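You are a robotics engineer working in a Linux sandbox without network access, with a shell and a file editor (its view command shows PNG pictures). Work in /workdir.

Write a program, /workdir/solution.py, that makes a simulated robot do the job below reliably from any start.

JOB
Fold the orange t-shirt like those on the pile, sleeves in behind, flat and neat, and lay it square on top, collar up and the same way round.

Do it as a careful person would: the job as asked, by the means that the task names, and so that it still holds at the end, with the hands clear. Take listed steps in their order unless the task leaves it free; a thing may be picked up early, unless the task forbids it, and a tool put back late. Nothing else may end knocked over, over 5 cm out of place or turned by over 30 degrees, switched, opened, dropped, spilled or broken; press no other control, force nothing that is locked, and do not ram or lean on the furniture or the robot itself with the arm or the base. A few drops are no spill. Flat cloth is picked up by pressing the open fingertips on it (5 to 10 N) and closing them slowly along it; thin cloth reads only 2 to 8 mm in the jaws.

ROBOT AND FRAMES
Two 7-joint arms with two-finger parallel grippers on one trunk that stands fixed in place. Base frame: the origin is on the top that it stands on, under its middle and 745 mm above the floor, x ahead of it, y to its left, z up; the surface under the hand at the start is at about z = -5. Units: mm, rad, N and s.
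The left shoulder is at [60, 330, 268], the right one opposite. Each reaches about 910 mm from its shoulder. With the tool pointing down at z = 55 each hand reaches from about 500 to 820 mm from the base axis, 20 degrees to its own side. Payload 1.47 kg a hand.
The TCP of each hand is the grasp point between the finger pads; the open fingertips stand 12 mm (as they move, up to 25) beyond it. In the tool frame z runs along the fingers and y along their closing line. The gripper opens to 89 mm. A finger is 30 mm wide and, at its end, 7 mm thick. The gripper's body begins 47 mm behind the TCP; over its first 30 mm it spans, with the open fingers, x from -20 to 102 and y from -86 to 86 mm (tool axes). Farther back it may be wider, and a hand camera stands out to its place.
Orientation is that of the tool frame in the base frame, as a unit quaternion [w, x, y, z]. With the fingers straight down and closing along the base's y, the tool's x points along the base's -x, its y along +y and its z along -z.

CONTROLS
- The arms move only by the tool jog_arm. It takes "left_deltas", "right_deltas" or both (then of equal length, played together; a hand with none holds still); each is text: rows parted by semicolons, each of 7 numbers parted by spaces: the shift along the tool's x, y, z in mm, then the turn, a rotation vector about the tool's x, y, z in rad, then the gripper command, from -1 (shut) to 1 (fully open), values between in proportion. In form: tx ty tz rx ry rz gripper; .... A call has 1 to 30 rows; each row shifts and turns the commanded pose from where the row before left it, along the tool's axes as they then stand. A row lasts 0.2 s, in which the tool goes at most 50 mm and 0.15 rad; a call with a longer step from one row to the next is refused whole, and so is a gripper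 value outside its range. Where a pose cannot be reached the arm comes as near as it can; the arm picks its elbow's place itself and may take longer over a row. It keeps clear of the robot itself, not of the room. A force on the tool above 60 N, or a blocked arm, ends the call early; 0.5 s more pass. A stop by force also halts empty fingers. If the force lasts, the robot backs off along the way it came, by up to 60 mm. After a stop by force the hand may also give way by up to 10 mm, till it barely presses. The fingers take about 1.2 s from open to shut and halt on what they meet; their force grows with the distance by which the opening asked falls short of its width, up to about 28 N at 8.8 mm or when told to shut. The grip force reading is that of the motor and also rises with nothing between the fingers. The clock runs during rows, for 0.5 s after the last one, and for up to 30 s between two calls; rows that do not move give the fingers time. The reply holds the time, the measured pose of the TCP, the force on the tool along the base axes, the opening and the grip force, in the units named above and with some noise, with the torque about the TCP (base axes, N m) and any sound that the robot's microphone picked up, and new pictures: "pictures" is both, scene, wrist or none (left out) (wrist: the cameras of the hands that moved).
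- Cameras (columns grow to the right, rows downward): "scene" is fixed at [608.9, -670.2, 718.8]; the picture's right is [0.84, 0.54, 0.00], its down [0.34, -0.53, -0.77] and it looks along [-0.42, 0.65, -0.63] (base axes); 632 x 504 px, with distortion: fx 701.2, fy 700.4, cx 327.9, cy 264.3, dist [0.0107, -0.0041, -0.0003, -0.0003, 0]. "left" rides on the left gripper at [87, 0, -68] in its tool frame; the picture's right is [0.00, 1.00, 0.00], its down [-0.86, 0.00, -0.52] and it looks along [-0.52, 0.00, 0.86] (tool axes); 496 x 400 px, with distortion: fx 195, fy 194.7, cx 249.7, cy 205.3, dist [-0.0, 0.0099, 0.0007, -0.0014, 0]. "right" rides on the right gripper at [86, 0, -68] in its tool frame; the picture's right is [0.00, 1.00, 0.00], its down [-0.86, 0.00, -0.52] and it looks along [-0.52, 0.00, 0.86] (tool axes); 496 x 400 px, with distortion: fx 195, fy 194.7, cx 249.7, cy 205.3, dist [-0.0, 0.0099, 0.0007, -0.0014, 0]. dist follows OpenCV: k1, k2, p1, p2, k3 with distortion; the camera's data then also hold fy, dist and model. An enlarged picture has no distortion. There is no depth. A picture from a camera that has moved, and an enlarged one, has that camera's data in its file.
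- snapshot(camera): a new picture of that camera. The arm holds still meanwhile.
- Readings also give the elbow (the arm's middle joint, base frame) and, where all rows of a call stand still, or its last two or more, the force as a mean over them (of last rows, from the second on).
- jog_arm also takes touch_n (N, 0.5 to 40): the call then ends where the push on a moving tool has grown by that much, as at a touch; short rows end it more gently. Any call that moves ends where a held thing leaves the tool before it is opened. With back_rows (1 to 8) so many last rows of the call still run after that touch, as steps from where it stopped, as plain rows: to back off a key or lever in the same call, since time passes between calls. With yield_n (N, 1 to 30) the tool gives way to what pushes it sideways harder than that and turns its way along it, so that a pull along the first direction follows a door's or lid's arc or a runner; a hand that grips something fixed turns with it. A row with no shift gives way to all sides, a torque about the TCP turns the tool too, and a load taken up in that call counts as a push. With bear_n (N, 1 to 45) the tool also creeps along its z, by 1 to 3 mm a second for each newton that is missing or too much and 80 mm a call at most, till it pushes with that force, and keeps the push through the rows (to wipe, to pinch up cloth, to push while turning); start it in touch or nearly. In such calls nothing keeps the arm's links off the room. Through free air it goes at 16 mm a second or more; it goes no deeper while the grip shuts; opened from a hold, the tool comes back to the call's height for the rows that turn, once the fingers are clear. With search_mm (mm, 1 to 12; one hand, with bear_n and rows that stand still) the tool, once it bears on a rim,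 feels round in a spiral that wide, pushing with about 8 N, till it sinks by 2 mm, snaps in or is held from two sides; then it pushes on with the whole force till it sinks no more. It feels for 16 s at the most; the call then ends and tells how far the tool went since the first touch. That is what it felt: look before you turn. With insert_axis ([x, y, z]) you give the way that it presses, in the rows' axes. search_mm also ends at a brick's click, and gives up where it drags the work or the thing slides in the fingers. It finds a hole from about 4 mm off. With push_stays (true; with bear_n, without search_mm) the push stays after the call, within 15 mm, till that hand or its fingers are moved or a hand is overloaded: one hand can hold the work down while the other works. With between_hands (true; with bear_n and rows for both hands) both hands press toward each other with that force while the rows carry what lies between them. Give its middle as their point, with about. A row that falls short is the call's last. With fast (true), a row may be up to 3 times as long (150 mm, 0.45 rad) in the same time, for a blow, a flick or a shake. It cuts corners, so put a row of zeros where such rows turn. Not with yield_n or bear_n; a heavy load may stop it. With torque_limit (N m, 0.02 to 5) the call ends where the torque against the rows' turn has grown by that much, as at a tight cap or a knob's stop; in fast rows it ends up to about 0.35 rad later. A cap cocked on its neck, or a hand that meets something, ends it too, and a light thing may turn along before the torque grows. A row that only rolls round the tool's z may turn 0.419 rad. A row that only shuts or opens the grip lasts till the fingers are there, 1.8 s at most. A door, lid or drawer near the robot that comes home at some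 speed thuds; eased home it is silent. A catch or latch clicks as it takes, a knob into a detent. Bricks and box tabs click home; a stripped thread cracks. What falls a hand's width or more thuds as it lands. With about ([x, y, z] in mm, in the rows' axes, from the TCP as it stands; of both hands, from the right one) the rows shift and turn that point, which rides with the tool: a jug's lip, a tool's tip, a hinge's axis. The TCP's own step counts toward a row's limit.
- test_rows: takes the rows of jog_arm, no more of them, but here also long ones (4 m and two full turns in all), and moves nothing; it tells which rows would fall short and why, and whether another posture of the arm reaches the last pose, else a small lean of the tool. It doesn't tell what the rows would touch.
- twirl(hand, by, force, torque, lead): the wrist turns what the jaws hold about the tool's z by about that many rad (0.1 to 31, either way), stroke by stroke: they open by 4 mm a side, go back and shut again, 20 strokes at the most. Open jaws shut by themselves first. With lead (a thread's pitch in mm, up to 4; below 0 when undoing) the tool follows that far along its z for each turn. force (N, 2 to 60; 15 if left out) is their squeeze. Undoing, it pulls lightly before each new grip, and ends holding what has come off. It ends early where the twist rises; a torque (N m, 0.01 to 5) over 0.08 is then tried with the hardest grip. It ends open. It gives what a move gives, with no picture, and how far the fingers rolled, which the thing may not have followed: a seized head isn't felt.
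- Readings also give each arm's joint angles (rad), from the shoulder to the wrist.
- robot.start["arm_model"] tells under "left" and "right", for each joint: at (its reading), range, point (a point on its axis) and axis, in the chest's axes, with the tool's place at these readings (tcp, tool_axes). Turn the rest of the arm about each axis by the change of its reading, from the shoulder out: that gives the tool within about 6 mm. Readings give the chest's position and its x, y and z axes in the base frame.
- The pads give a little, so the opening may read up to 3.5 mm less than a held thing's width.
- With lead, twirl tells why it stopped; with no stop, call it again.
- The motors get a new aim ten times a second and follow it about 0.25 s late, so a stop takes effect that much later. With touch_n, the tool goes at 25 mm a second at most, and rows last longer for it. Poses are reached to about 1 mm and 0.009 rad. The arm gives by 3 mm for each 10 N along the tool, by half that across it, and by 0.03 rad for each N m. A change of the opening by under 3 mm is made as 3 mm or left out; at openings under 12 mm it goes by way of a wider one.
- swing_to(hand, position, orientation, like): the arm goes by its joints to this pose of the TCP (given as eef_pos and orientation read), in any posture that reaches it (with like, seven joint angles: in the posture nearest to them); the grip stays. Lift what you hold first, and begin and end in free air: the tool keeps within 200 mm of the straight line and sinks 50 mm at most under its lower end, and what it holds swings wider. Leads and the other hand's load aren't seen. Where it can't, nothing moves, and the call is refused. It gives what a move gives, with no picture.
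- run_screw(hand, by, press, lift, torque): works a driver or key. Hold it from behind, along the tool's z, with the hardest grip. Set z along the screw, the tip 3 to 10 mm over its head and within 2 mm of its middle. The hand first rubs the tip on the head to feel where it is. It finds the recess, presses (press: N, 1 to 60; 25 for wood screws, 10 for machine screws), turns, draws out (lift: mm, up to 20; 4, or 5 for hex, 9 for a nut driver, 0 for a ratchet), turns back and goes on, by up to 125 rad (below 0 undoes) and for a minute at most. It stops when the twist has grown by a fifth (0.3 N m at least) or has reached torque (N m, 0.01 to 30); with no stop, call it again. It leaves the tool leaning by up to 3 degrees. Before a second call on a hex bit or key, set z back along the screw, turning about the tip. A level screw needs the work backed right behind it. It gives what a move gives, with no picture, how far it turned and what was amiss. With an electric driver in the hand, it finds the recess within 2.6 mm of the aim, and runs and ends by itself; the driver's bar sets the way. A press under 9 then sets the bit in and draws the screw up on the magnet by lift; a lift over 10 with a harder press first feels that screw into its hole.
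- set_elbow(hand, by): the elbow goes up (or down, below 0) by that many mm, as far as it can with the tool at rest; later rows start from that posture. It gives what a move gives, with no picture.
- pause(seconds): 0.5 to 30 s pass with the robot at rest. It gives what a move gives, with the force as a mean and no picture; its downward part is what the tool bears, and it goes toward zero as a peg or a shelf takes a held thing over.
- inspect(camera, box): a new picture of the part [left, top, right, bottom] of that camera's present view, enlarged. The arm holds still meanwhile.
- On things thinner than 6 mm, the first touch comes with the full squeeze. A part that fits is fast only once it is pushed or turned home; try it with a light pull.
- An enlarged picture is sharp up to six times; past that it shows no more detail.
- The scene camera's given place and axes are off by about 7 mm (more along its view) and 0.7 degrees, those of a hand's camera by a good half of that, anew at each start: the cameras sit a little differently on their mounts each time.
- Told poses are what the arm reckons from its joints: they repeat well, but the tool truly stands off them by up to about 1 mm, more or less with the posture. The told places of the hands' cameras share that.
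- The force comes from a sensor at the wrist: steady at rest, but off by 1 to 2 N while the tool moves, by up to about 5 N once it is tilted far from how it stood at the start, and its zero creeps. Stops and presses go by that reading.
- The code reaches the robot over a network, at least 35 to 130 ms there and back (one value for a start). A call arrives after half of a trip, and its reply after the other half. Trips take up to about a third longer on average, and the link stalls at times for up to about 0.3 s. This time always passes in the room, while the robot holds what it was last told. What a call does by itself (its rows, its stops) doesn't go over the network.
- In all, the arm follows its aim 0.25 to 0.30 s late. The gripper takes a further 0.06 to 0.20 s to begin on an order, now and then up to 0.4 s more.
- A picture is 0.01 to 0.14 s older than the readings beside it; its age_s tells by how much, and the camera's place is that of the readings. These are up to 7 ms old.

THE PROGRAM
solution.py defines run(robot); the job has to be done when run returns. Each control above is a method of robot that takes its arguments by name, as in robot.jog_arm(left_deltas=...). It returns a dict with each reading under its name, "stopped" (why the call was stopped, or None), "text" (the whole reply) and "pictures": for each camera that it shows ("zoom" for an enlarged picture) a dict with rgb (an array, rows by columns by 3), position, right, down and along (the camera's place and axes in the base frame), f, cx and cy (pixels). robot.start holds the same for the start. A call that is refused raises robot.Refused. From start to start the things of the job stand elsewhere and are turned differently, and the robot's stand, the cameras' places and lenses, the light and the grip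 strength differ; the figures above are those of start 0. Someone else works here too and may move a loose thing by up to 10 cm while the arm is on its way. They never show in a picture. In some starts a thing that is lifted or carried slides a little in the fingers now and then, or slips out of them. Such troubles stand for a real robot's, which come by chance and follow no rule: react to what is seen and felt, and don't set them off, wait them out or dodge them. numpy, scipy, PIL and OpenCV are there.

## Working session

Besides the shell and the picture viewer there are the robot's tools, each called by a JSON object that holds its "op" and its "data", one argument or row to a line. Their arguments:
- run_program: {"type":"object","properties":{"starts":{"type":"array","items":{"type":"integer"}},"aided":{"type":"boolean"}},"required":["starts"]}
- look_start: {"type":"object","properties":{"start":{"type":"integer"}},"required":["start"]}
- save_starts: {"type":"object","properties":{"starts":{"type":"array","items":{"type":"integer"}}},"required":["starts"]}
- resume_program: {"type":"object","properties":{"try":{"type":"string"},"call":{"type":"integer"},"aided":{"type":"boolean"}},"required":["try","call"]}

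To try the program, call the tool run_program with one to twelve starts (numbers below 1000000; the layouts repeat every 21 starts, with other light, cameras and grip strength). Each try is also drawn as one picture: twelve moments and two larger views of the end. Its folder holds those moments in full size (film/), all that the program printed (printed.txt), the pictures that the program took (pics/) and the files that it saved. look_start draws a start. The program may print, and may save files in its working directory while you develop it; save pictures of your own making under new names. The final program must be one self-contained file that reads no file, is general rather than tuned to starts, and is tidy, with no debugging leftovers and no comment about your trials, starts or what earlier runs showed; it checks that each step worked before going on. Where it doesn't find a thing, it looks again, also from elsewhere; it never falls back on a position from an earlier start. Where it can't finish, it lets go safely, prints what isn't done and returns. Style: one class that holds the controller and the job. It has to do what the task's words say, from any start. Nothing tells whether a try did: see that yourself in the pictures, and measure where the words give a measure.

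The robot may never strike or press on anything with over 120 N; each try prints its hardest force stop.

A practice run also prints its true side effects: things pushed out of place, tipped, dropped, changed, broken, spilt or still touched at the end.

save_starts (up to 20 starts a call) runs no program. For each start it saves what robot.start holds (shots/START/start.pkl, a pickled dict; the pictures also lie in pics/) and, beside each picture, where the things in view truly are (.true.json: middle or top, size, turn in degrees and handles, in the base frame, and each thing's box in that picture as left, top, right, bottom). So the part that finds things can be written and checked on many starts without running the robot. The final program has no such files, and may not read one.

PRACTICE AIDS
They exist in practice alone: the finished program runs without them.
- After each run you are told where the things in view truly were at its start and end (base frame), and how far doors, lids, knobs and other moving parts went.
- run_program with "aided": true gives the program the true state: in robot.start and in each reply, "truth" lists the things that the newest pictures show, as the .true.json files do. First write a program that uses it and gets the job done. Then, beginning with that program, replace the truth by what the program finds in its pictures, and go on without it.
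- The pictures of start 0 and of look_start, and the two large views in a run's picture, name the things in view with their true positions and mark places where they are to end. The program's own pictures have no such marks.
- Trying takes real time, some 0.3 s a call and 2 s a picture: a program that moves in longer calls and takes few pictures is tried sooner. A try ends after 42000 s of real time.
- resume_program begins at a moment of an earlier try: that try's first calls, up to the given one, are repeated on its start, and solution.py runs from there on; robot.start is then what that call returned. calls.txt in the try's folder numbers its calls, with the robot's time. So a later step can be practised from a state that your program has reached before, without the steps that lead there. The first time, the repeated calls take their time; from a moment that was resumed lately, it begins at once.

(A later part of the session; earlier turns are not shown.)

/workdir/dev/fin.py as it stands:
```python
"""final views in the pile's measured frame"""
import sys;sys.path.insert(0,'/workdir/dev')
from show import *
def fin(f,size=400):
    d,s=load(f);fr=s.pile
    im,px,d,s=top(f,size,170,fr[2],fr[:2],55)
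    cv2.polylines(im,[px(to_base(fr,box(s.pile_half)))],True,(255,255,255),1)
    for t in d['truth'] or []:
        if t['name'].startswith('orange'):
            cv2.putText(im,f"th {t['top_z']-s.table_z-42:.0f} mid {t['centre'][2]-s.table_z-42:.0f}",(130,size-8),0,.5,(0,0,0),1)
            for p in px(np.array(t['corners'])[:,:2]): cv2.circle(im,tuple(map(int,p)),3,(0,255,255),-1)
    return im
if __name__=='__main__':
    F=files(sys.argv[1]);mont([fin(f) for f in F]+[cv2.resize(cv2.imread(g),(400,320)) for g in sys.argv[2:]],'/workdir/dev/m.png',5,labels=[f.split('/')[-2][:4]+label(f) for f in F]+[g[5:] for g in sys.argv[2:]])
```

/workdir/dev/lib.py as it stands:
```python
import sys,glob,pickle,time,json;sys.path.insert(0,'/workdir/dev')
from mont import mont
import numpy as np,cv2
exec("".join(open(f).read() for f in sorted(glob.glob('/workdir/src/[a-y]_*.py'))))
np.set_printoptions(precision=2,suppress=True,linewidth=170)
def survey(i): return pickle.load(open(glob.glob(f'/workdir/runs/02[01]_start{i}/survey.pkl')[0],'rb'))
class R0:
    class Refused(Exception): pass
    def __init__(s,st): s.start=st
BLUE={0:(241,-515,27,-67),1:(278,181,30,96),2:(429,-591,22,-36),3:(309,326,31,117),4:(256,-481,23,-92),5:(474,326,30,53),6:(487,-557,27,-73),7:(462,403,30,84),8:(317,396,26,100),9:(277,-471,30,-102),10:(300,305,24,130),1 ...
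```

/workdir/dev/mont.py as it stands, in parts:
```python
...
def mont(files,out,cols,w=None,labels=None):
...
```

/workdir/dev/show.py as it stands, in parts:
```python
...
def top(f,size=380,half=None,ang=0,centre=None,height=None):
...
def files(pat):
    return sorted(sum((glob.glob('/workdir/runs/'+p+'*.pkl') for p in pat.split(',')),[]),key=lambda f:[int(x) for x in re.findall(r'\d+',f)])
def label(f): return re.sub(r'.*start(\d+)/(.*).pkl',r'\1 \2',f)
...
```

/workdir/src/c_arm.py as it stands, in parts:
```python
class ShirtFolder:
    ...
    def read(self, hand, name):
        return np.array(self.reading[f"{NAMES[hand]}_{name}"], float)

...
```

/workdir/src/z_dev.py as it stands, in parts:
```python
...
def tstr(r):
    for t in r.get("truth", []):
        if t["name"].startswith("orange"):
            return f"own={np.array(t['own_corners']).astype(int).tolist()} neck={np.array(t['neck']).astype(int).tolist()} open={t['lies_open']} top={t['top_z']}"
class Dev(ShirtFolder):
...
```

{"op": "run_program", "data": {
  "starts": [232,233,234,236,237,241,243,245,246,247,249,250],
  "aided": true
}}

```text
start 232: the program ran to its end; ended at 473 s after 129 calls; force stops 0; side effects: none; picture: runs/077_start232/film.png
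truly, at the start (base frame, mm): orange t-shirt middle [223.0, -232.0, 25.0], its own corners (two of the hem, then the upper outer ends) [[204.0, -233.0, 0.0], [259.0, -271.0, 0.0], [294.0, -295.0, 4.0], [132.0, -193.0, 0.0]], the middle of its top edge [271.0, -336.0, 1.0], 24% lying open; folded blue t-shirt middle [278.0, 181.0, 30.0], turned 96.0 degrees; folded green t-shirt middle [266.0, 170.0, 9.0], turned 93.0 degrees
truly, at the end (base frame, mm): orange t-shirt middle [296.0, 179.0, 53.0], its own corners (two of the hem, then the upper outer ends) [[230.0, 147.0, 49.0], [215.0, 201.0, 48.0], [272.0, 124.0, 60.0], [300.0, 173.0, 51.0]], the middle of its top edge [181.0, 162.0, 42.0], 27% lying open
The orange shirt lies folded on the pile.

start 233: the program ran to its end; ended at 702 s after 186 calls; force stops 0; side effects: none; picture: runs/077_start233/film.png
truly, at the start (base frame, mm): orange t-shirt middle [212.0, -137.0, 17.0], its own corners (two of the hem, then the upper outer ends) [[229.0, -130.0, -7.0], [166.0, -110.0, -7.0], [125.0, -97.0, -3.0], [310.0, -147.0, -8.0]], the middle of its top edge [135.0, -51.0, -7.0], 24% lying open; folded blue t-shirt middle [429.0, -591.0, 22.0], turned -36.0 degrees; folded green t-shirt middle [428.0, -575.0, 1.0], turned -38.0 degrees
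truly, at the end (base frame, mm): orange t-shirt middle [416.0, -619.0, 46.0], its own corners (two of the hem, then the upper outer ends) [[449.0, -553.0, 46.0], [483.0, -565.0, 42.0], [403.0, -556.0, 51.0], [387.0, -618.0, 45.0]], the middle of its top edge [471.0, -527.0, 35.0], 24% lying open
Trouble in shift: the arms have no room for the next step.
The orange shirt lies folded on the pile.

start 234: the program ran to its end; ended at 510 s after 142 calls; force stops 0; side effects: none; picture: runs/077_start234/film.png
truly, at the start (base frame, mm): orange t-shirt middle [205.0, -68.0, 26.0], its own corners (two of the hem, then the upper outer ends) [[186.0, -69.0, 1.0], [241.0, -107.0, 1.0], [276.0, -131.0, 5.0], [114.0, -29.0, 1.0]], the middle of its top edge [253.0, -172.0, 1.0], 24% lying open; folded blue t-shirt middle [309.0, 326.0, 31.0], turned 117.0 degrees; folded green t-shirt middle [303.0, 321.0, 10.0], turned 114.0 degrees
truly, at the end (base frame, mm): orange t-shirt middle [312.0, 353.0, 55.0], its own corners (two of the hem, then the upper outer ends) [[279.0, 256.0, 45.0], [232.0, 321.0, 50.0], [301.0, 323.0, 65.0], [278.0, 367.0, 53.0]], the middle of its top edge [220.0, 295.0, 44.0], 26% lying open
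The orange shirt lies folded on the pile.

start 236: the program ran to its end; ended at 1173 s after 328 calls; force stops 0; side effects: wh pile was pushed out of place; picture: runs/077_start236/film.png
truly, at the start (base frame, mm): orange t-shirt middle [176.0, 55.0, 25.0], its own corners (two of the hem, then the upper outer ends) [[163.0, 69.0, 0.0], [165.0, 3.0, 0.0], [167.0, -39.0, 4.0], [153.0, 151.0, 0.0]], the middle of its top edge [121.0, -46.0, 0.0], 24% lying open; folded blue t-shirt middle [474.0, 326.0, 30.0], turned 53.0 degrees; folded green t-shirt middle [458.0, 326.0, 9.0], turned 50.0 degrees
truly, at the end (base frame, mm): orange t-shirt middle [387.0, 121.0, 10.0], its own corners (two of the hem, then the upper outer ends) [[192.0, 115.0, 1.0], [356.0, 105.0, 5.0], [448.0, 120.0, 28.0], [378.0, -20.0, 2.0]], the middle of its top edge [534.0, 43.0, 4.0], 54% lying open
Trouble in fold_and_stack: the folded shirt is out of shape.
Trouble in free_hem: the hem does not come free.
Trouble in free_hem: stopped in row 4 (right hand): the held thing left the tool; the commanded pose is now the measured one.
Trouble in free_hem: the hem does not come free.
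Trouble in free_hem: the hem does not come free.
failed: TimeoutError('dev limit')

start 237: the program ran to its end; ended at 455 s after 124 calls; force stops 0; side effects: none; picture: runs/077_start237/film.png
truly, at the start (base frame, mm): orange t-shirt middle [204.0, -148.0, 21.0], its own corners (two of the hem, then the upper outer ends) [[217.0, -134.0, -3.0], [151.0, -144.0, -3.0], [109.0, -151.0, 1.0], [297.0, -114.0, -3.0]], the middle of its top edge [97.0, -106.0, -3.0], 24% lying open; folded blue t-shirt middle [487.0, -557.0, 27.0], turned -73.0 degrees; folded green t-shirt middle [491.0, -547.0, 6.0], turned -76.0 degrees
truly, at the end (base frame, mm): orange t-shirt middle [473.0, -564.0, 51.0], its own corners (two of the hem, then the upper outer ends) [[526.0, -551.0, 43.0], [528.0, -582.0, 43.0], [498.0, -522.0, 65.0], [511.0, -557.0, 57.0]], the middle of its top edge [572.0, -539.0, 39.0], 26% lying open
The orange shirt lies folded on the pile.

start 241: the program ran to its end; ended at 440 s after 124 calls; force stops 0; side effects: none; picture: runs/077_start241/film.png
truly, at the start (base frame, mm): orange t-shirt middle [303.0, -188.0, 18.0], its own corners (two of the hem, then the upper outer ends) [[287.0, -199.0, -6.0], [353.0, -205.0, -6.0], [396.0, -208.0, -2.0], [205.0, -199.0, -7.0]], the middle of its top edge [396.0, -255.0, -6.0], 24% lying open
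truly, at the end (base frame, mm): orange t-shirt middle [311.0, 314.0, 47.0], its own corners (two of the hem, then the upper outer ends) [[263.0, 267.0, 37.0], [224.0, 306.0, 37.0], [319.0, 261.0, 62.0], [310.0, 292.0, 46.0]], the middle of its top edge [233.0, 220.0, 36.0], 28% lying open
The orange shirt lies folded on the pile.

start 243: the program ran to its end; ended at 1104 s after 235 calls; force stops 1, the hardest at 68 N; side effects: wh pile was pushed out of place; picture: runs/077_start243/film.png
truly, at the start (base frame, mm): orange t-shirt middle [254.0, -238.0, 23.0], its own corners (two of the hem, then the upper outer ends) [[236.0, -244.0, -2.0], [299.0, -267.0, -2.0], [339.0, -281.0, 2.0], [156.0, -223.0, -2.0]], the middle of its top edge [327.0, -327.0, -1.0], 24% lying open; folded blue t-shirt middle [238.0, 121.0, 28.0], turned 92.0 degrees; folded green t-shirt middle [226.0, 115.0, 7.0], turned 89.0 degrees
truly, at the end (base frame, mm): orange t-shirt middle [348.0, -206.0, 4.0], its own corners (two of the hem, then the upper outer ends) [[481.0, -421.0, -1.0], [310.0, -411.0, 4.0], [305.0, -57.0, 7.0], [447.0, -118.0, -2.0]], the middle of its top edge [325.0, -10.0, -1.0], 69% lying open
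Trouble in free_hem: stopped in row 4 (left hand): the held thing left the tool; the commanded pose is now the measured one.
Trouble in turn_over: stopped in row 4 (right hand): the force on the tool passed its limit at 68 N (the readings are from after the stop); the commanded pose is now the measured one.
Trouble in free_hem: the arms have no room for the next step.
Trouble in turn_over: the arms have no room for the next step.
Trouble in fold_and_stack: the shirt does not come to lie flat on its face.
failed: TimeoutError('dev limit')

start 245: the program ran to its end; ended at 462 s after 128 calls; force stops 0; side effects: none; picture: runs/077_start245/film.png
truly, at the start (base frame, mm): orange t-shirt middle [163.0, 78.0, 18.0], its own corners (two of the hem, then the upper outer ends) [[145.0, 81.0, -6.0], [190.0, 32.0, -6.0], [219.0, 1.0, -2.0], [83.0, 135.0, -7.0]], the middle of its top edge [189.0, -34.0, -6.0], 24% lying open; folded blue t-shirt middle [394.0, 403.0, 24.0], turned 75.0 degrees; folded green t-shirt middle [380.0, 398.0, 3.0], turned 72.0 degrees
truly, at the end (base frame, mm): orange t-shirt middle [414.0, 405.0, 47.0], its own corners (two of the hem, then the upper outer ends) [[339.0, 390.0, 38.0], [345.0, 445.0, 42.0], [432.0, 445.0, 44.0], [410.0, 430.0, 48.0]], the middle of its top edge [305.0, 415.0, 36.0], 27% lying open
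The orange shirt lies folded on the pile.

start 246: the program ran to its end; ended at 506 s after 144 calls; force stops 0; side effects: none; picture: runs/077_start246/film.png
truly, at the start (base frame, mm): orange t-shirt middle [113.0, -155.0, 25.0], its own corners (two of the hem, then the upper outer ends) [[129.0, -144.0, 1.0], [62.0, -141.0, 1.0], [20.0, -140.0, 5.0], [211.0, -139.0, 1.0]], the middle of its top edge [16.0, -94.0, 1.0], 24% lying open; folded blue t-shirt middle [443.0, -270.0, 31.0], turned -24.0 degrees; folded green t-shirt middle [443.0, -259.0, 10.0], turned -26.0 degrees
truly, at the end (base frame, mm): orange t-shirt middle [433.0, -295.0, 53.0], its own corners (two of the hem, then the upper outer ends) [[448.0, -231.0, 50.0], [496.0, -246.0, 48.0], [421.0, -246.0, 55.0], [436.0, -285.0, 55.0]], the middle of its top edge [478.0, -198.0, 47.0], 27% lying open
The orange shirt lies folded on the pile.

start 247: the program ran to its end; ended at 466 s after 124 calls; force stops 0; side effects: none; picture: runs/077_start247/film.png
truly, at the start (base frame, mm): orange t-shirt middle [177.0, -138.0, 20.0], its own corners (two of the hem, then the upper outer ends) [[194.0, -145.0, -5.0], [162.0, -86.0, -4.0], [141.0, -50.0, 0.0], [241.0, -213.0, -5.0]], the middle of its top edge [180.0, -23.0, -4.0], 24% lying open; folded blue t-shirt middle [62.0, -570.0, 25.0], turned -103.0 degrees; folded green t-shirt middle [72.0, -572.0, 4.0], turned -106.0 degrees
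truly, at the end (base frame, mm): orange t-shirt middle [45.0, -563.0, 48.0], its own corners (two of the hem, then the upper outer ends) [[131.0, -558.0, 37.0], [106.0, -602.0, 44.0], [119.0, -530.0, 58.0], [2.0, -582.0, 52.0]], the middle of its top edge [160.0, -557.0, 37.0], 27% lying open
The orange shirt lies folded on the pile.

start 249: the program ran to its end; ended at 989 s after 248 calls; force stops 0; side effects: none; picture: runs/077_start249/film.png
truly, at the start (base frame, mm): orange t-shirt middle [292.0, 271.0, 16.0], its own corners (two of the hem, then the upper outer ends) [[311.0, 272.0, -8.0], [258.0, 312.0, -8.0], [224.0, 337.0, -4.0], [381.0, 229.0, -9.0]], the middle of its top edge [248.0, 377.0, -8.0], 24% lying open; folded blue t-shirt middle [178.0, -85.0, 22.0], turned -98.0 degrees; folded green t-shirt middle [189.0, -83.0, 0.0], turned -101.0 degrees
truly, at the end (base frame, mm): orange t-shirt middle [475.0, 369.0, -4.0], its own corners (two of the hem, then the upper outer ends) [[580.0, 170.0, 12.0], [571.0, 452.0, 3.0], [412.0, 528.0, 7.0], [298.0, 187.0, -6.0]], the middle of its top edge [309.0, 446.0, -8.0], 78% lying open
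Trouble in fold_once: a move fell short.
Trouble in fold_once: stopped in row 1 (left hand): the arm was blocked (arm near the robot's body); the commanded pose is now the measured one.
While letting go: stopped in row 1 (left hand): the arm was blocked (arm near the robot's body); the commanded pose is now the measured one.
Trouble in fold_once: a move fell short.
While letting go: stopped in row 1 (left hand): the arm was blocked (arm near the robot's body); the commanded pose is now the measured one.
While letting go: stopped in row 1 (left hand): the arm was blocked (arm near the robot's body); the commanded pose is now the measured one.
Trouble in fold_once: stopped in row 2 (left hand): the arm was blocked (arm near the robot's body); the commanded pose is now the measured one.
Trouble in fold_and_stack: a fold did not come out neatly.
Trouble in fold_and_stack: the shirt does not come to lie flat on its face.
Not done: the orange shirt does not lie neatly folded on the pile.

start 250: the program ran to its end; ended at 1040 s after 198 calls; force stops 0; side effects: wh pile was pushed out of place; picture: runs/077_start250/film.png
truly, at the start (base frame, mm): orange t-shirt middle [222.0, -180.0, 21.0], its own corners (two of the hem, then the upper outer ends) [[204.0, -173.0, -3.0], [236.0, -232.0, -3.0], [256.0, -269.0, 1.0], [159.0, -104.0, -3.0]], the middle of its top edge [217.0, -295.0, -3.0], 24% lying open; folded blue t-shirt middle [286.0, 157.0, 27.0], turned 116.0 degrees; folded green t-shirt middle [280.0, 152.0, 6.0], turned 114.0 degrees
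truly, at the end (base frame, mm): orange t-shirt middle [287.0, -152.0, 7.0], its own corners (two of the hem, then the upper outer ends) [[31.0, -166.0, -2.0], [220.0, 17.0, 0.0], [494.0, -161.0, 8.0], [326.0, -34.0, -3.0]], the middle of its top edge [413.0, -270.0, 24.0], 51% lying open
Trouble in fold_and_stack: there is no free way for the arms.
Trouble in free_hem: a move fell short.
failed: TimeoutError('dev limit')
```

```bash
cd /workdir; for d in runs/077_start*; do echo "== $d"; grep -E "PACKET|SLID |TROUBLE" $d/log.txt | cut -c1-130; done; python3 dev/fin.py '077*/*see_packet'
```

```text
== runs/077_start232
#95 [2499s t=None] PACKET [ -7. 513.] 1.60 over [ 9. -1.] jut 8 lack 14 edges [-28. 542.  12. 491.]
#108 [2739s t=None] PACKET [-45. 455.] 1.27 over [7. 0.] jut 8 lack 13 edges [-49. 482. -48. 418.]
#129 [3527s t=None] PACKET [-4. -2.] 0.01 over [10. -0.] jut 9 lack 13 edges [ 3. -2. -8. -1.]
#129 [3527s t=None] SLID [-0.17  1.34 -0.  ]
== runs/077_start233
#24 [501s t=None] SLID [-6.08 -5.81  0.01]
#144 [4204s t=None] PACKET [ 90. 212.] -2.07 over [ 8. -4.] jut 9 lack 14 edges [103. 254.  83. 175.]
#168 [4819s t=None] PACKET [-8.  6.] -0.16 over [  7. -11.] jut 9 lack 21 edges [ -8.  13. -14.   2.]
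#168 [4827s t=None] TROUBLE shift: the arms have no room for the next step
#180 [5082s t=None] PACKET [-8.  7.] -0.15 over [  9. -11.] jut 9 lack 18 edges [ -7.  14. -15.   3.]
#186 [5131s t=None] SLID [  7.27 -15.19   0.1 ]
#186 [5131s t=None] SLID [  7.27 -15.19   0.1 ]
== runs/077_start234
#22 [255s t=None] SLID [-4.72  3.84  0.01]
#99 [2294s t=None] PACKET [202. 450.] 1.18 over [-2. -2.] jut 4 lack 10 edges [197. 474. 193. 413.]
#113 [2540s t=None] PACKET [134. 280.] 1.17 over [-3. -3.] jut 5 lack 11 edges [133. 304. 127. 244.]
#136 [3266s t=None] PACKET [-0. -7.] -0.02 over [2. 2.] jut 9 lack 13 edges [ 3. -7.  1. -8.]
#142 [3308s t=None] SLID [-1.02 14.7   0.08]
#142 [3308s t=None] SLID [-1.02 14.7   0.08]
== runs/077_start236
#22 [317s t=None] SLID [0.76 3.55 0.02]
#92 [2240s t=None] PACKET [ 45. 270.] -1.38 over [ 6. 15.] jut 8 lack 23 edges [ 40. 296.  46. 237.]
#92 [2240s t=None] TROUBLE fold_and_stack: the folded shirt is out of shape
#152 [4155s t=None] TROUBLE free_hem: the hem does not come free
#202 [5324s t=742.9] TROUBLE free_hem: stopped in row 4 (right hand): the held thing left the tool; the commanded pose is now the 
#264 [6875s t=None] TROUBLE free_hem: the hem does not come free
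#324 [8547s t=None] TROUBLE free_hem: the hem does not come free
== runs/077_start237
#24 [552s t=None] SLID [-3.83 -4.84  0.06]
#95 [2510s t=None] PACKET [ -7. 277.] -1.55 over [7. 1.] jut 6 lack 7 edges [-31. 299.  11. 249.]
#118 [3166s t=None] PACKET [-1.  0.] -0.04 over [10.  7.] jut 9 lack 15 edges [ 5.  2. -4. -8.]
#124 [3206s t=None] SLID [-2.67 -4.25 -0.  ]
#124 [3206s t=None] SLID [-2.67 -4.25 -0.  ]
== runs/077_start241
#88 [2207s t=None] PACKET [336. 466.] 1.16 over [5. 2.] jut 3 lack 13 edges [338. 502. 323. 428.]
#101 [2447s t=None] PACKET [213. 333.] 0.86 over [ 2. -1.] jut 5 lack 10 edges [227. 363. 187. 290.]
#124 [3018s t=None] PACKET [-4. -6.] -0.03 over [14.  2.] jut 7 lack 9 edges [  3.  -2. -10.  -8.]
#124 [3018s t=None] SLID [ 0.27 -0.11 -0.  ]
== runs/077_start243
#26 [355s t=None] SLID [ 0.21  3.54 -0.01]
#58 [1911s t=263.3] TROUBLE free_hem: stopped in row 4 (left hand): the held thing left the tool; the commanded pose is now the me
#81 [2411s t=386.6] TROUBLE turn_over: stopped in row 4 (right hand): the force on the tool passed its limit at 68 N (the readings
#141 [4249s t=None] TROUBLE free_hem: the arms have no room for the next step
#145 [4292s t=None] TROUBLE turn_over: the arms have no room for the next step
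#205 [6036s t=None] TROUBLE fold_and_stack: the shirt does not come to lie flat on its face
== runs/077_start245
#23 [350s t=None] SLID [-0.   -3.14  0.03]
#97 [2352s t=None] PACKET [ -1. 238.] -1.74 over [4. 9.] jut 7 lack 11 edges [ -5. 265.   8. 208.]
#122 [2943s t=None] PACKET [0. 1.] -0.02 over [ 6. 10.] jut 9 lack 14 edges [ 5.  5. -1. -5.]
#128 [2992s t=None] SLID [7.3  4.25 0.05]
#128 [2992s t=None] SLID [7.3  4.25 0.05]
== runs/077_start246
#25 [334s t=None] SLID [-6.4  -8.35  0.05]
#102 [2284s t=None] PACKET [331. -19.] -1.73 over [6. 1.] jut 4 lack 11 edges [323.  11. 342. -48.]
#110 [2370s t=None] SLID [-4.28 -4.23  0.01]
#131 [2932s t=None] PACKET [-5.  3.] -0.04 over [7. 6.] jut 6 lack 5 edges [ 1.  6. -8. -2.]
#137 [2962s t=None] SLID [  3.5  -11.08   0.07]
#144 [3034s t=None] SLID [ 0.65 -9.69 -0.01]
#144 [3034s t=None] SLID [ 0.65 -9.69 -0.01]
== runs/077_start247
#24 [539s t=None] SLID [-1.72  5.97  0.08]
#94 [2402s t=None] PACKET [ 91. 674.] 1.39 over [-3.  0.] jut 2 lack 14 edges [ 80. 700.  93. 649.]
#118 [3091s t=None] PACKET [-4. -1.] 0.05 over [9. 3.] jut 8 lack 7 edges [ 4.  2. -7. -3.]
#124 [3174s t=None] SLID [-1.91  3.77  0.03]
#124 [3174s t=None] SLID [-1.91  3.77  0.03]
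== runs/077_start249
#71 [2139s t=280.4] TROUBLE fold_once: a move fell short
#84 [2265s t=302.4] TROUBLE fold_once: stopped in row 1 (left hand): the arm was blocked (arm near the robot's body); the commande
#97 [2375s t=324.6] TROUBLE fold_once: a move fell short
#111 [2531s t=348.6] TROUBLE fold_once: stopped in row 2 (left hand): the arm was blocked (arm near the robot's body); the command
#118 [2583s t=None] TROUBLE fold_and_stack: a fold did not come out neatly
#246 [6696s t=None] TROUBLE fold_and_stack: the shirt does not come to lie flat on its face
#248 [6698s t=988.7] SLID [0. 0. 0.]
== runs/077_start250
#25 [363s t=None] SLID [5.41 7.6  0.05]
#68 [2148s t=316.0] TROUBLE fold_and_stack: there is no free way for the arms
#91 [2839s t=460.0] TROUBLE free_hem: a move fell short
```

View /workdir/dev/m.png

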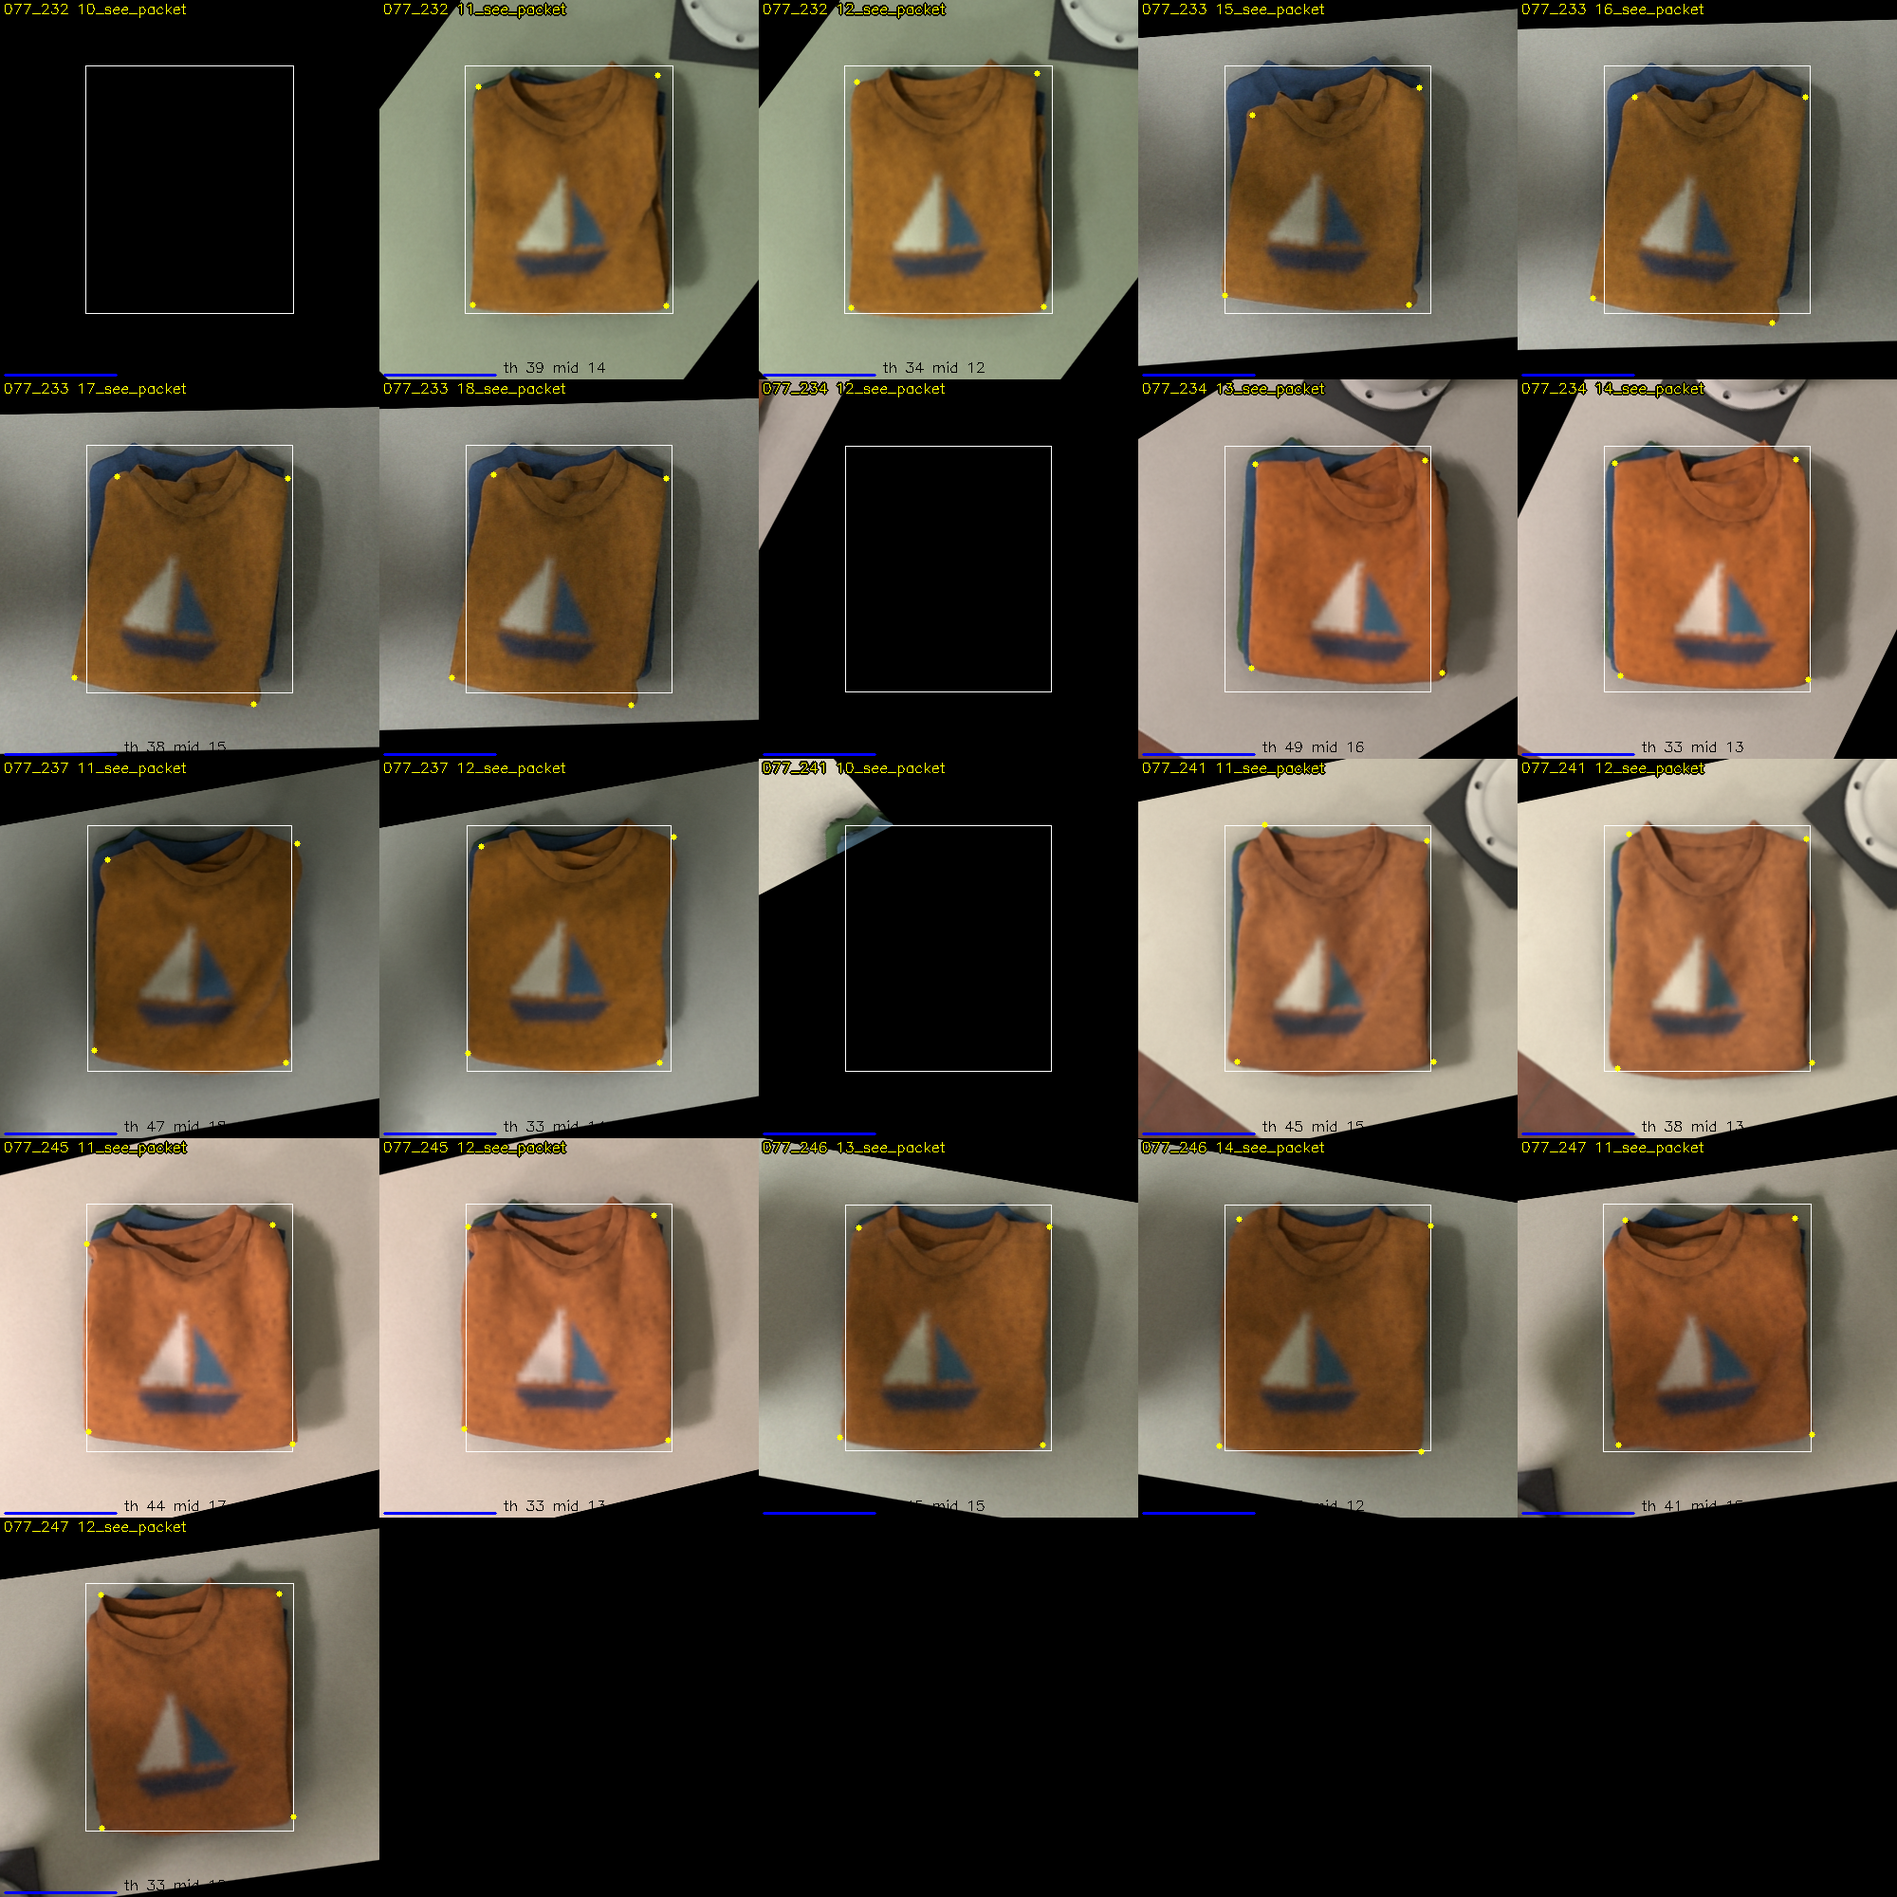

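```bash
cd /workdir && cat > dev/seq.py <<'E'
"""sequence of looks with the true corners and the pinches that followed"""
import sys;sys.path.insert(0,'/workdir/dev')
from show import *
F=[f for f in files(sys.argv[1]) if 'pile' not in f and 'packet' not in f];size=int(sys.argv[3]);ims=[]
for f in F:
    im,px,d,s=top(f,size,320)
    for t in d['truth'] or []:
        if t['name'].startswith('orange'):
            for p,c in zip(px(np.array(t['own_corners']+[t['neck']])[:,:2]),[(255,0,0)]*2+[(0,200,0)]*2+[(255,255,255)]): cv2.circle(im,tuple(map(int,p)),3,c,-1)
    log=open(f.rsplit('/',1)[0]+'/log.txt').read().split('LOOK '+f.rsplit('/',1)[1][:-4])[1].split('LOOK')[0]
    for h,x,y in re.findall(r'(\d):\[(-?[\d.]+), (-?[\d.]+)\]',log): cv2.circle(im,tuple(map(int,px([[float(x),float(y)]])[0])),8,(0,0,255),1)
    if 'TROUBLE' in log: cv2.putText(im,log.split('TROUBLE')[1].split(':',1)[1][:32].split('\n')[0],(0,size-12),0,.42,(0,0,0),1)
    ims.append(im)
mont(ims,'/workdir/dev/m.png',int(sys.argv[2]),labels=[label(f) for f in F])
E
python3 dev/seq.py '077_start236/' 7 280
```

```text
(no output)
```

View /workdir/dev/m.png

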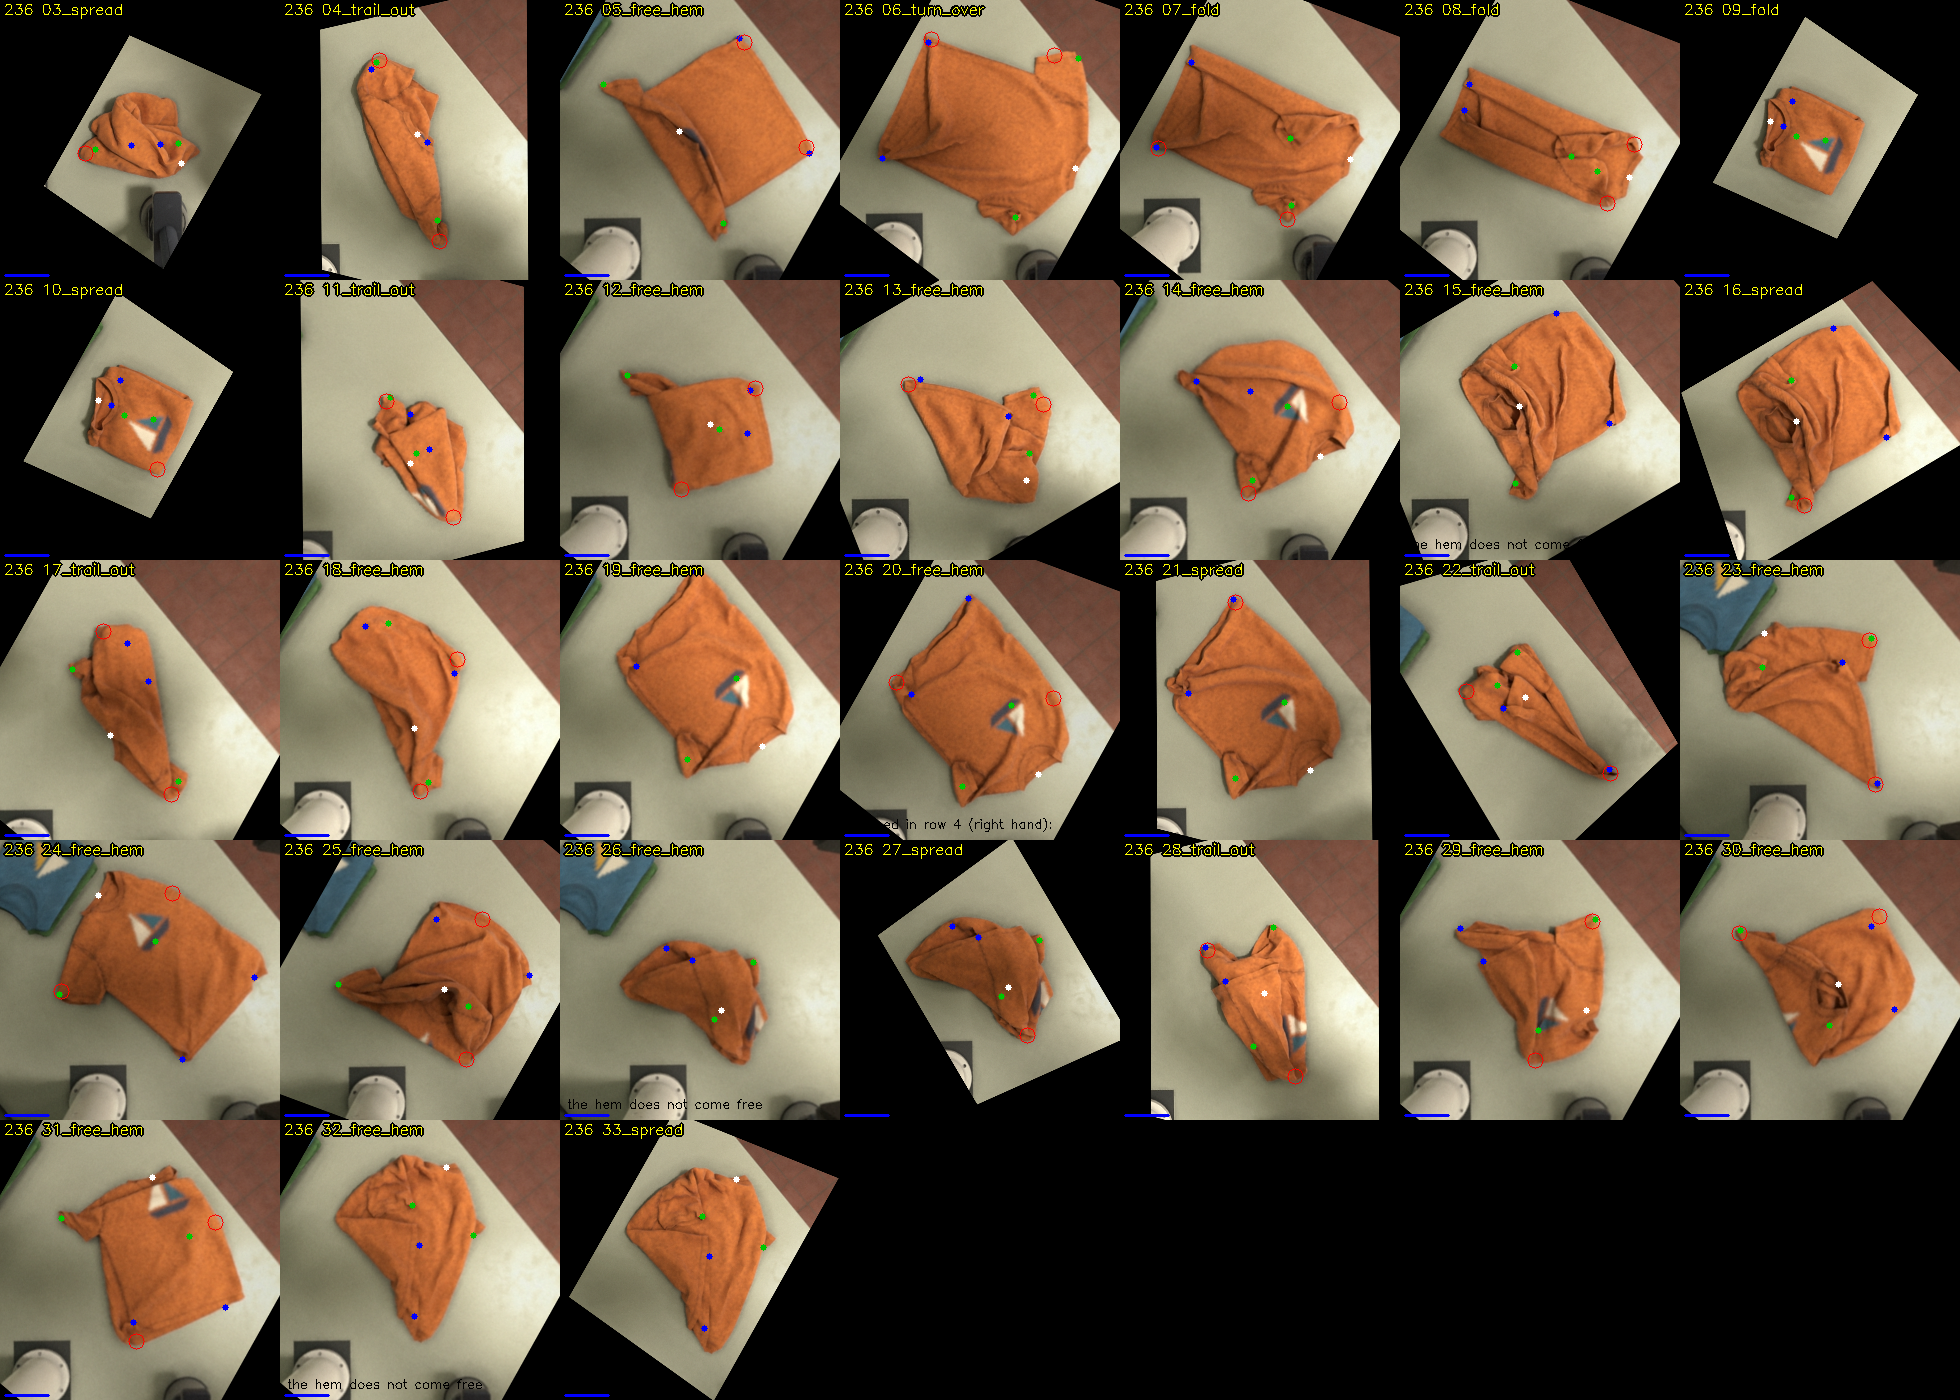

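```bash
cd /workdir && python3 dev/seq.py '077_start243/,077_start233/' 7 280; grep -E "HOLD|SITE|TROUBLE|LIES|REFUS|POSTURE" runs/077_start243/log.txt | cut -c1-180 | head -40
```

```text
#6 [33s t=17.6] POSTURE off by 0.29 wanted [ 0.4 -0.   0.   1.2  0.   2.   1.6]
#7 [36s t=20.9] POSTURE off by 0.10 wanted [ 0.6 -0.   0.   2.4  0.   0.8  0.6]
#19 [308s t=None] SITE folding_site cost=297 [ 332.29 -396.52    1.72] 101s
#19 [308s t=None] HOLD room=25 cost=0 0:[246.0, -20.0] yaw=-1.5 tilt=0.38,0.38 j3=0.0
#26 [475s t=None] SITE folding_site cost=352 [ 347.61 -384.28    1.73] 120s
#29 [582s t=None] SITE staging_site cost=72 [ 470.23 -358.99    3.08] 83s
#29 [626s t=None] SITE trail_out cost=17 [294.85  18.28   4.82] 43s
#29 [627s t=None] HOLD room=21 cost=5 0:[130.0, -222.0] yaw=0.0 tilt=0.23,0.23 j3=0.0
#32 [652s t=159.3] POSTURE off by 0.14 wanted [-2.  -0.   0.   1.2  0.   2.   1.6]
#41 [1153s t=None] HOLD room=25 cost=3 1:[324.0, -440.0] yaw=-1.4 tilt=0.15,0.15 j3=-0.1 0:[265.0, -15.0] yaw=1.7 tilt=0.01,0.01 j3=0.0
#43 [1162s t=205.5] POSTURE off by 0.12 wanted [ 1.  -0.1  0.   2.4  0.   0.8  2.7]
#49 [1586s t=231.7] POSTURE off by 0.24 wanted [ 0.4 -0.   0.   1.2  0.   2.   1.6]
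#52 [1591s t=None] HOLD room=23 cost=4 1:[148.0, -548.0] yaw=-2.5 tilt=0.14,0.14 j3=-0.6 0:[478.0, -296.0] yaw=0.6 tilt=0.06,0.06 j3=-0.2
#58 [1911s t=263.3] TROUBLE free_hem: stopped in row 4 (left hand): the held thing left the tool; the commanded pose is now the measured one
#65 [1980s t=None] SITE staging_site cost=208 [121.58 -85.86   5.98] 25s
#65 [1982s t=None] HOLD room=1 cost=39 1:[416.0, -553.0] yaw=1.4 tilt=0.01,0.49 j3=0.0 0:[468.0, -301.0] yaw=-1.7 tilt=0.10,0.57 j3=0.1
#67 [2004s t=309.2] POSTURE off by 0.23 wanted [-0.6 -0.   0.   2.4  0.   0.8 -2. ]
#77 [2349s t=None] LIES 0 False miss=19 sur=9 up=False [113.45 -74.26   5.99]
#77 [2373s t=None] SITE staging_site cost=253 [ 366.13 -360.48    1.88] 24s
#77 [2376s t=None] HOLD room=7 cost=27 0:[157.0, 44.0] yaw=1.3 tilt=0.03,0.34 j3=0.4 1:[79.0, -212.0] yaw=1.4 tilt=0.02,0.46 j3=-0.8
#81 [2411s t=386.6] TROUBLE turn_over: stopped in row 4 (right hand): the force on the tool passed its limit at 68 N (the readings are from after the stop); the commanded pose is n
#87 [2484s t=None] SITE staging_site cost=218 [ 345.92 -379.17    1.81] 26s
#87 [2487s t=None] HOLD room=8 cost=31 0:[158.0, 46.0] yaw=1.4 tilt=0.03,0.30 j3=0.4 1:[81.0, -213.0] yaw=1.3 tilt=0.08,0.44 j3=-0.8
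#99 [2793s t=None] LIES 0 False miss=22 sur=17 up=True [ 370.96 -364.08    1.86]
#99 [2814s t=None] SITE staging_site cost=92 [ 474.63 -402.99    3.01] 21s
#99 [2817s t=None] SITE trail_out cost=6 [409.41  32.95   4.47] 4s
#99 [2817s t=None] HOLD room=26 cost=0 0:[489.0, 5.0] yaw=0.7 tilt=0.00,0.00 j3=0.0
#108 [3160s t=None] HOLD room=22 cost=6 1:[305.0, -396.0] yaw=-1.7 tilt=0.21,0.21 j3=-0.3 0:[355.0, -44.0] yaw=1.4 tilt=0.12,0.12 j3=0.1
#116 [3580s t=549.4] POSTURE off by 0.10 wanted [ 0.4 -0.   0.   1.2  0.   2.   1.6]
#119 [3586s t=None] HOLD room=19 cost=14 1:[149.0, -531.0] yaw=0.3 tilt=0.25,0.25 j3=-0.1 0:[455.0, -378.0] yaw=-2.3 tilt=0.21,0.21 j3=-0.1
#127 [3931s t=588.5] POSTURE off by 0.26 wanted [ 0.4 -0.   0.   1.2  0.   2.   0. ]
#130 [3936s t=None] HOLD room=21 cost=16 1:[426.0, -306.0] yaw=-0.7 tilt=0.38,0.38 j3=-0.4 0:[212.0, -149.0] yaw=-0.6 tilt=0.23,0.23 j3=-0.3
#138 [4223s t=630.8] POSTURE off by 0.13 wanted [ 0.4 -0.   0.   1.2 -0.   2.  -0.3]
#141 [4246s t=None] SITE staging_site cost=314 [197.47 -99.06   5.99] 17s
#141 [4249s t=None] HOLD room=-14 cost=125 0:[152.0, -500.0] yaw=0.0 tilt=0.38,0.38 j3=0.3 1:[472.0, -459.0] yaw=-0.2 tilt=0.23,0.23 j3=-0.8
#141 [4249s t=None] TROUBLE free_hem: the arms have no room for the next step
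#145 [4289s t=None] SITE staging_site cost=582 [379.06  47.46   4.42] 21s
#145 [4292s t=None] HOLD room=-8 cost=192 0:[179.0, -236.0] yaw=-1.8 tilt=0.21,0.28 j3=-0.1 1:[147.0, -491.0] yaw=-1.7 tilt=0.19,0.50 j3=-0.4
#145 [4292s t=None] TROUBLE turn_over: the arms have no room for the next step
#148 [4331s t=None] SITE staging_site cost=119 [ 455.38 -151.72    3.22] 20s
```

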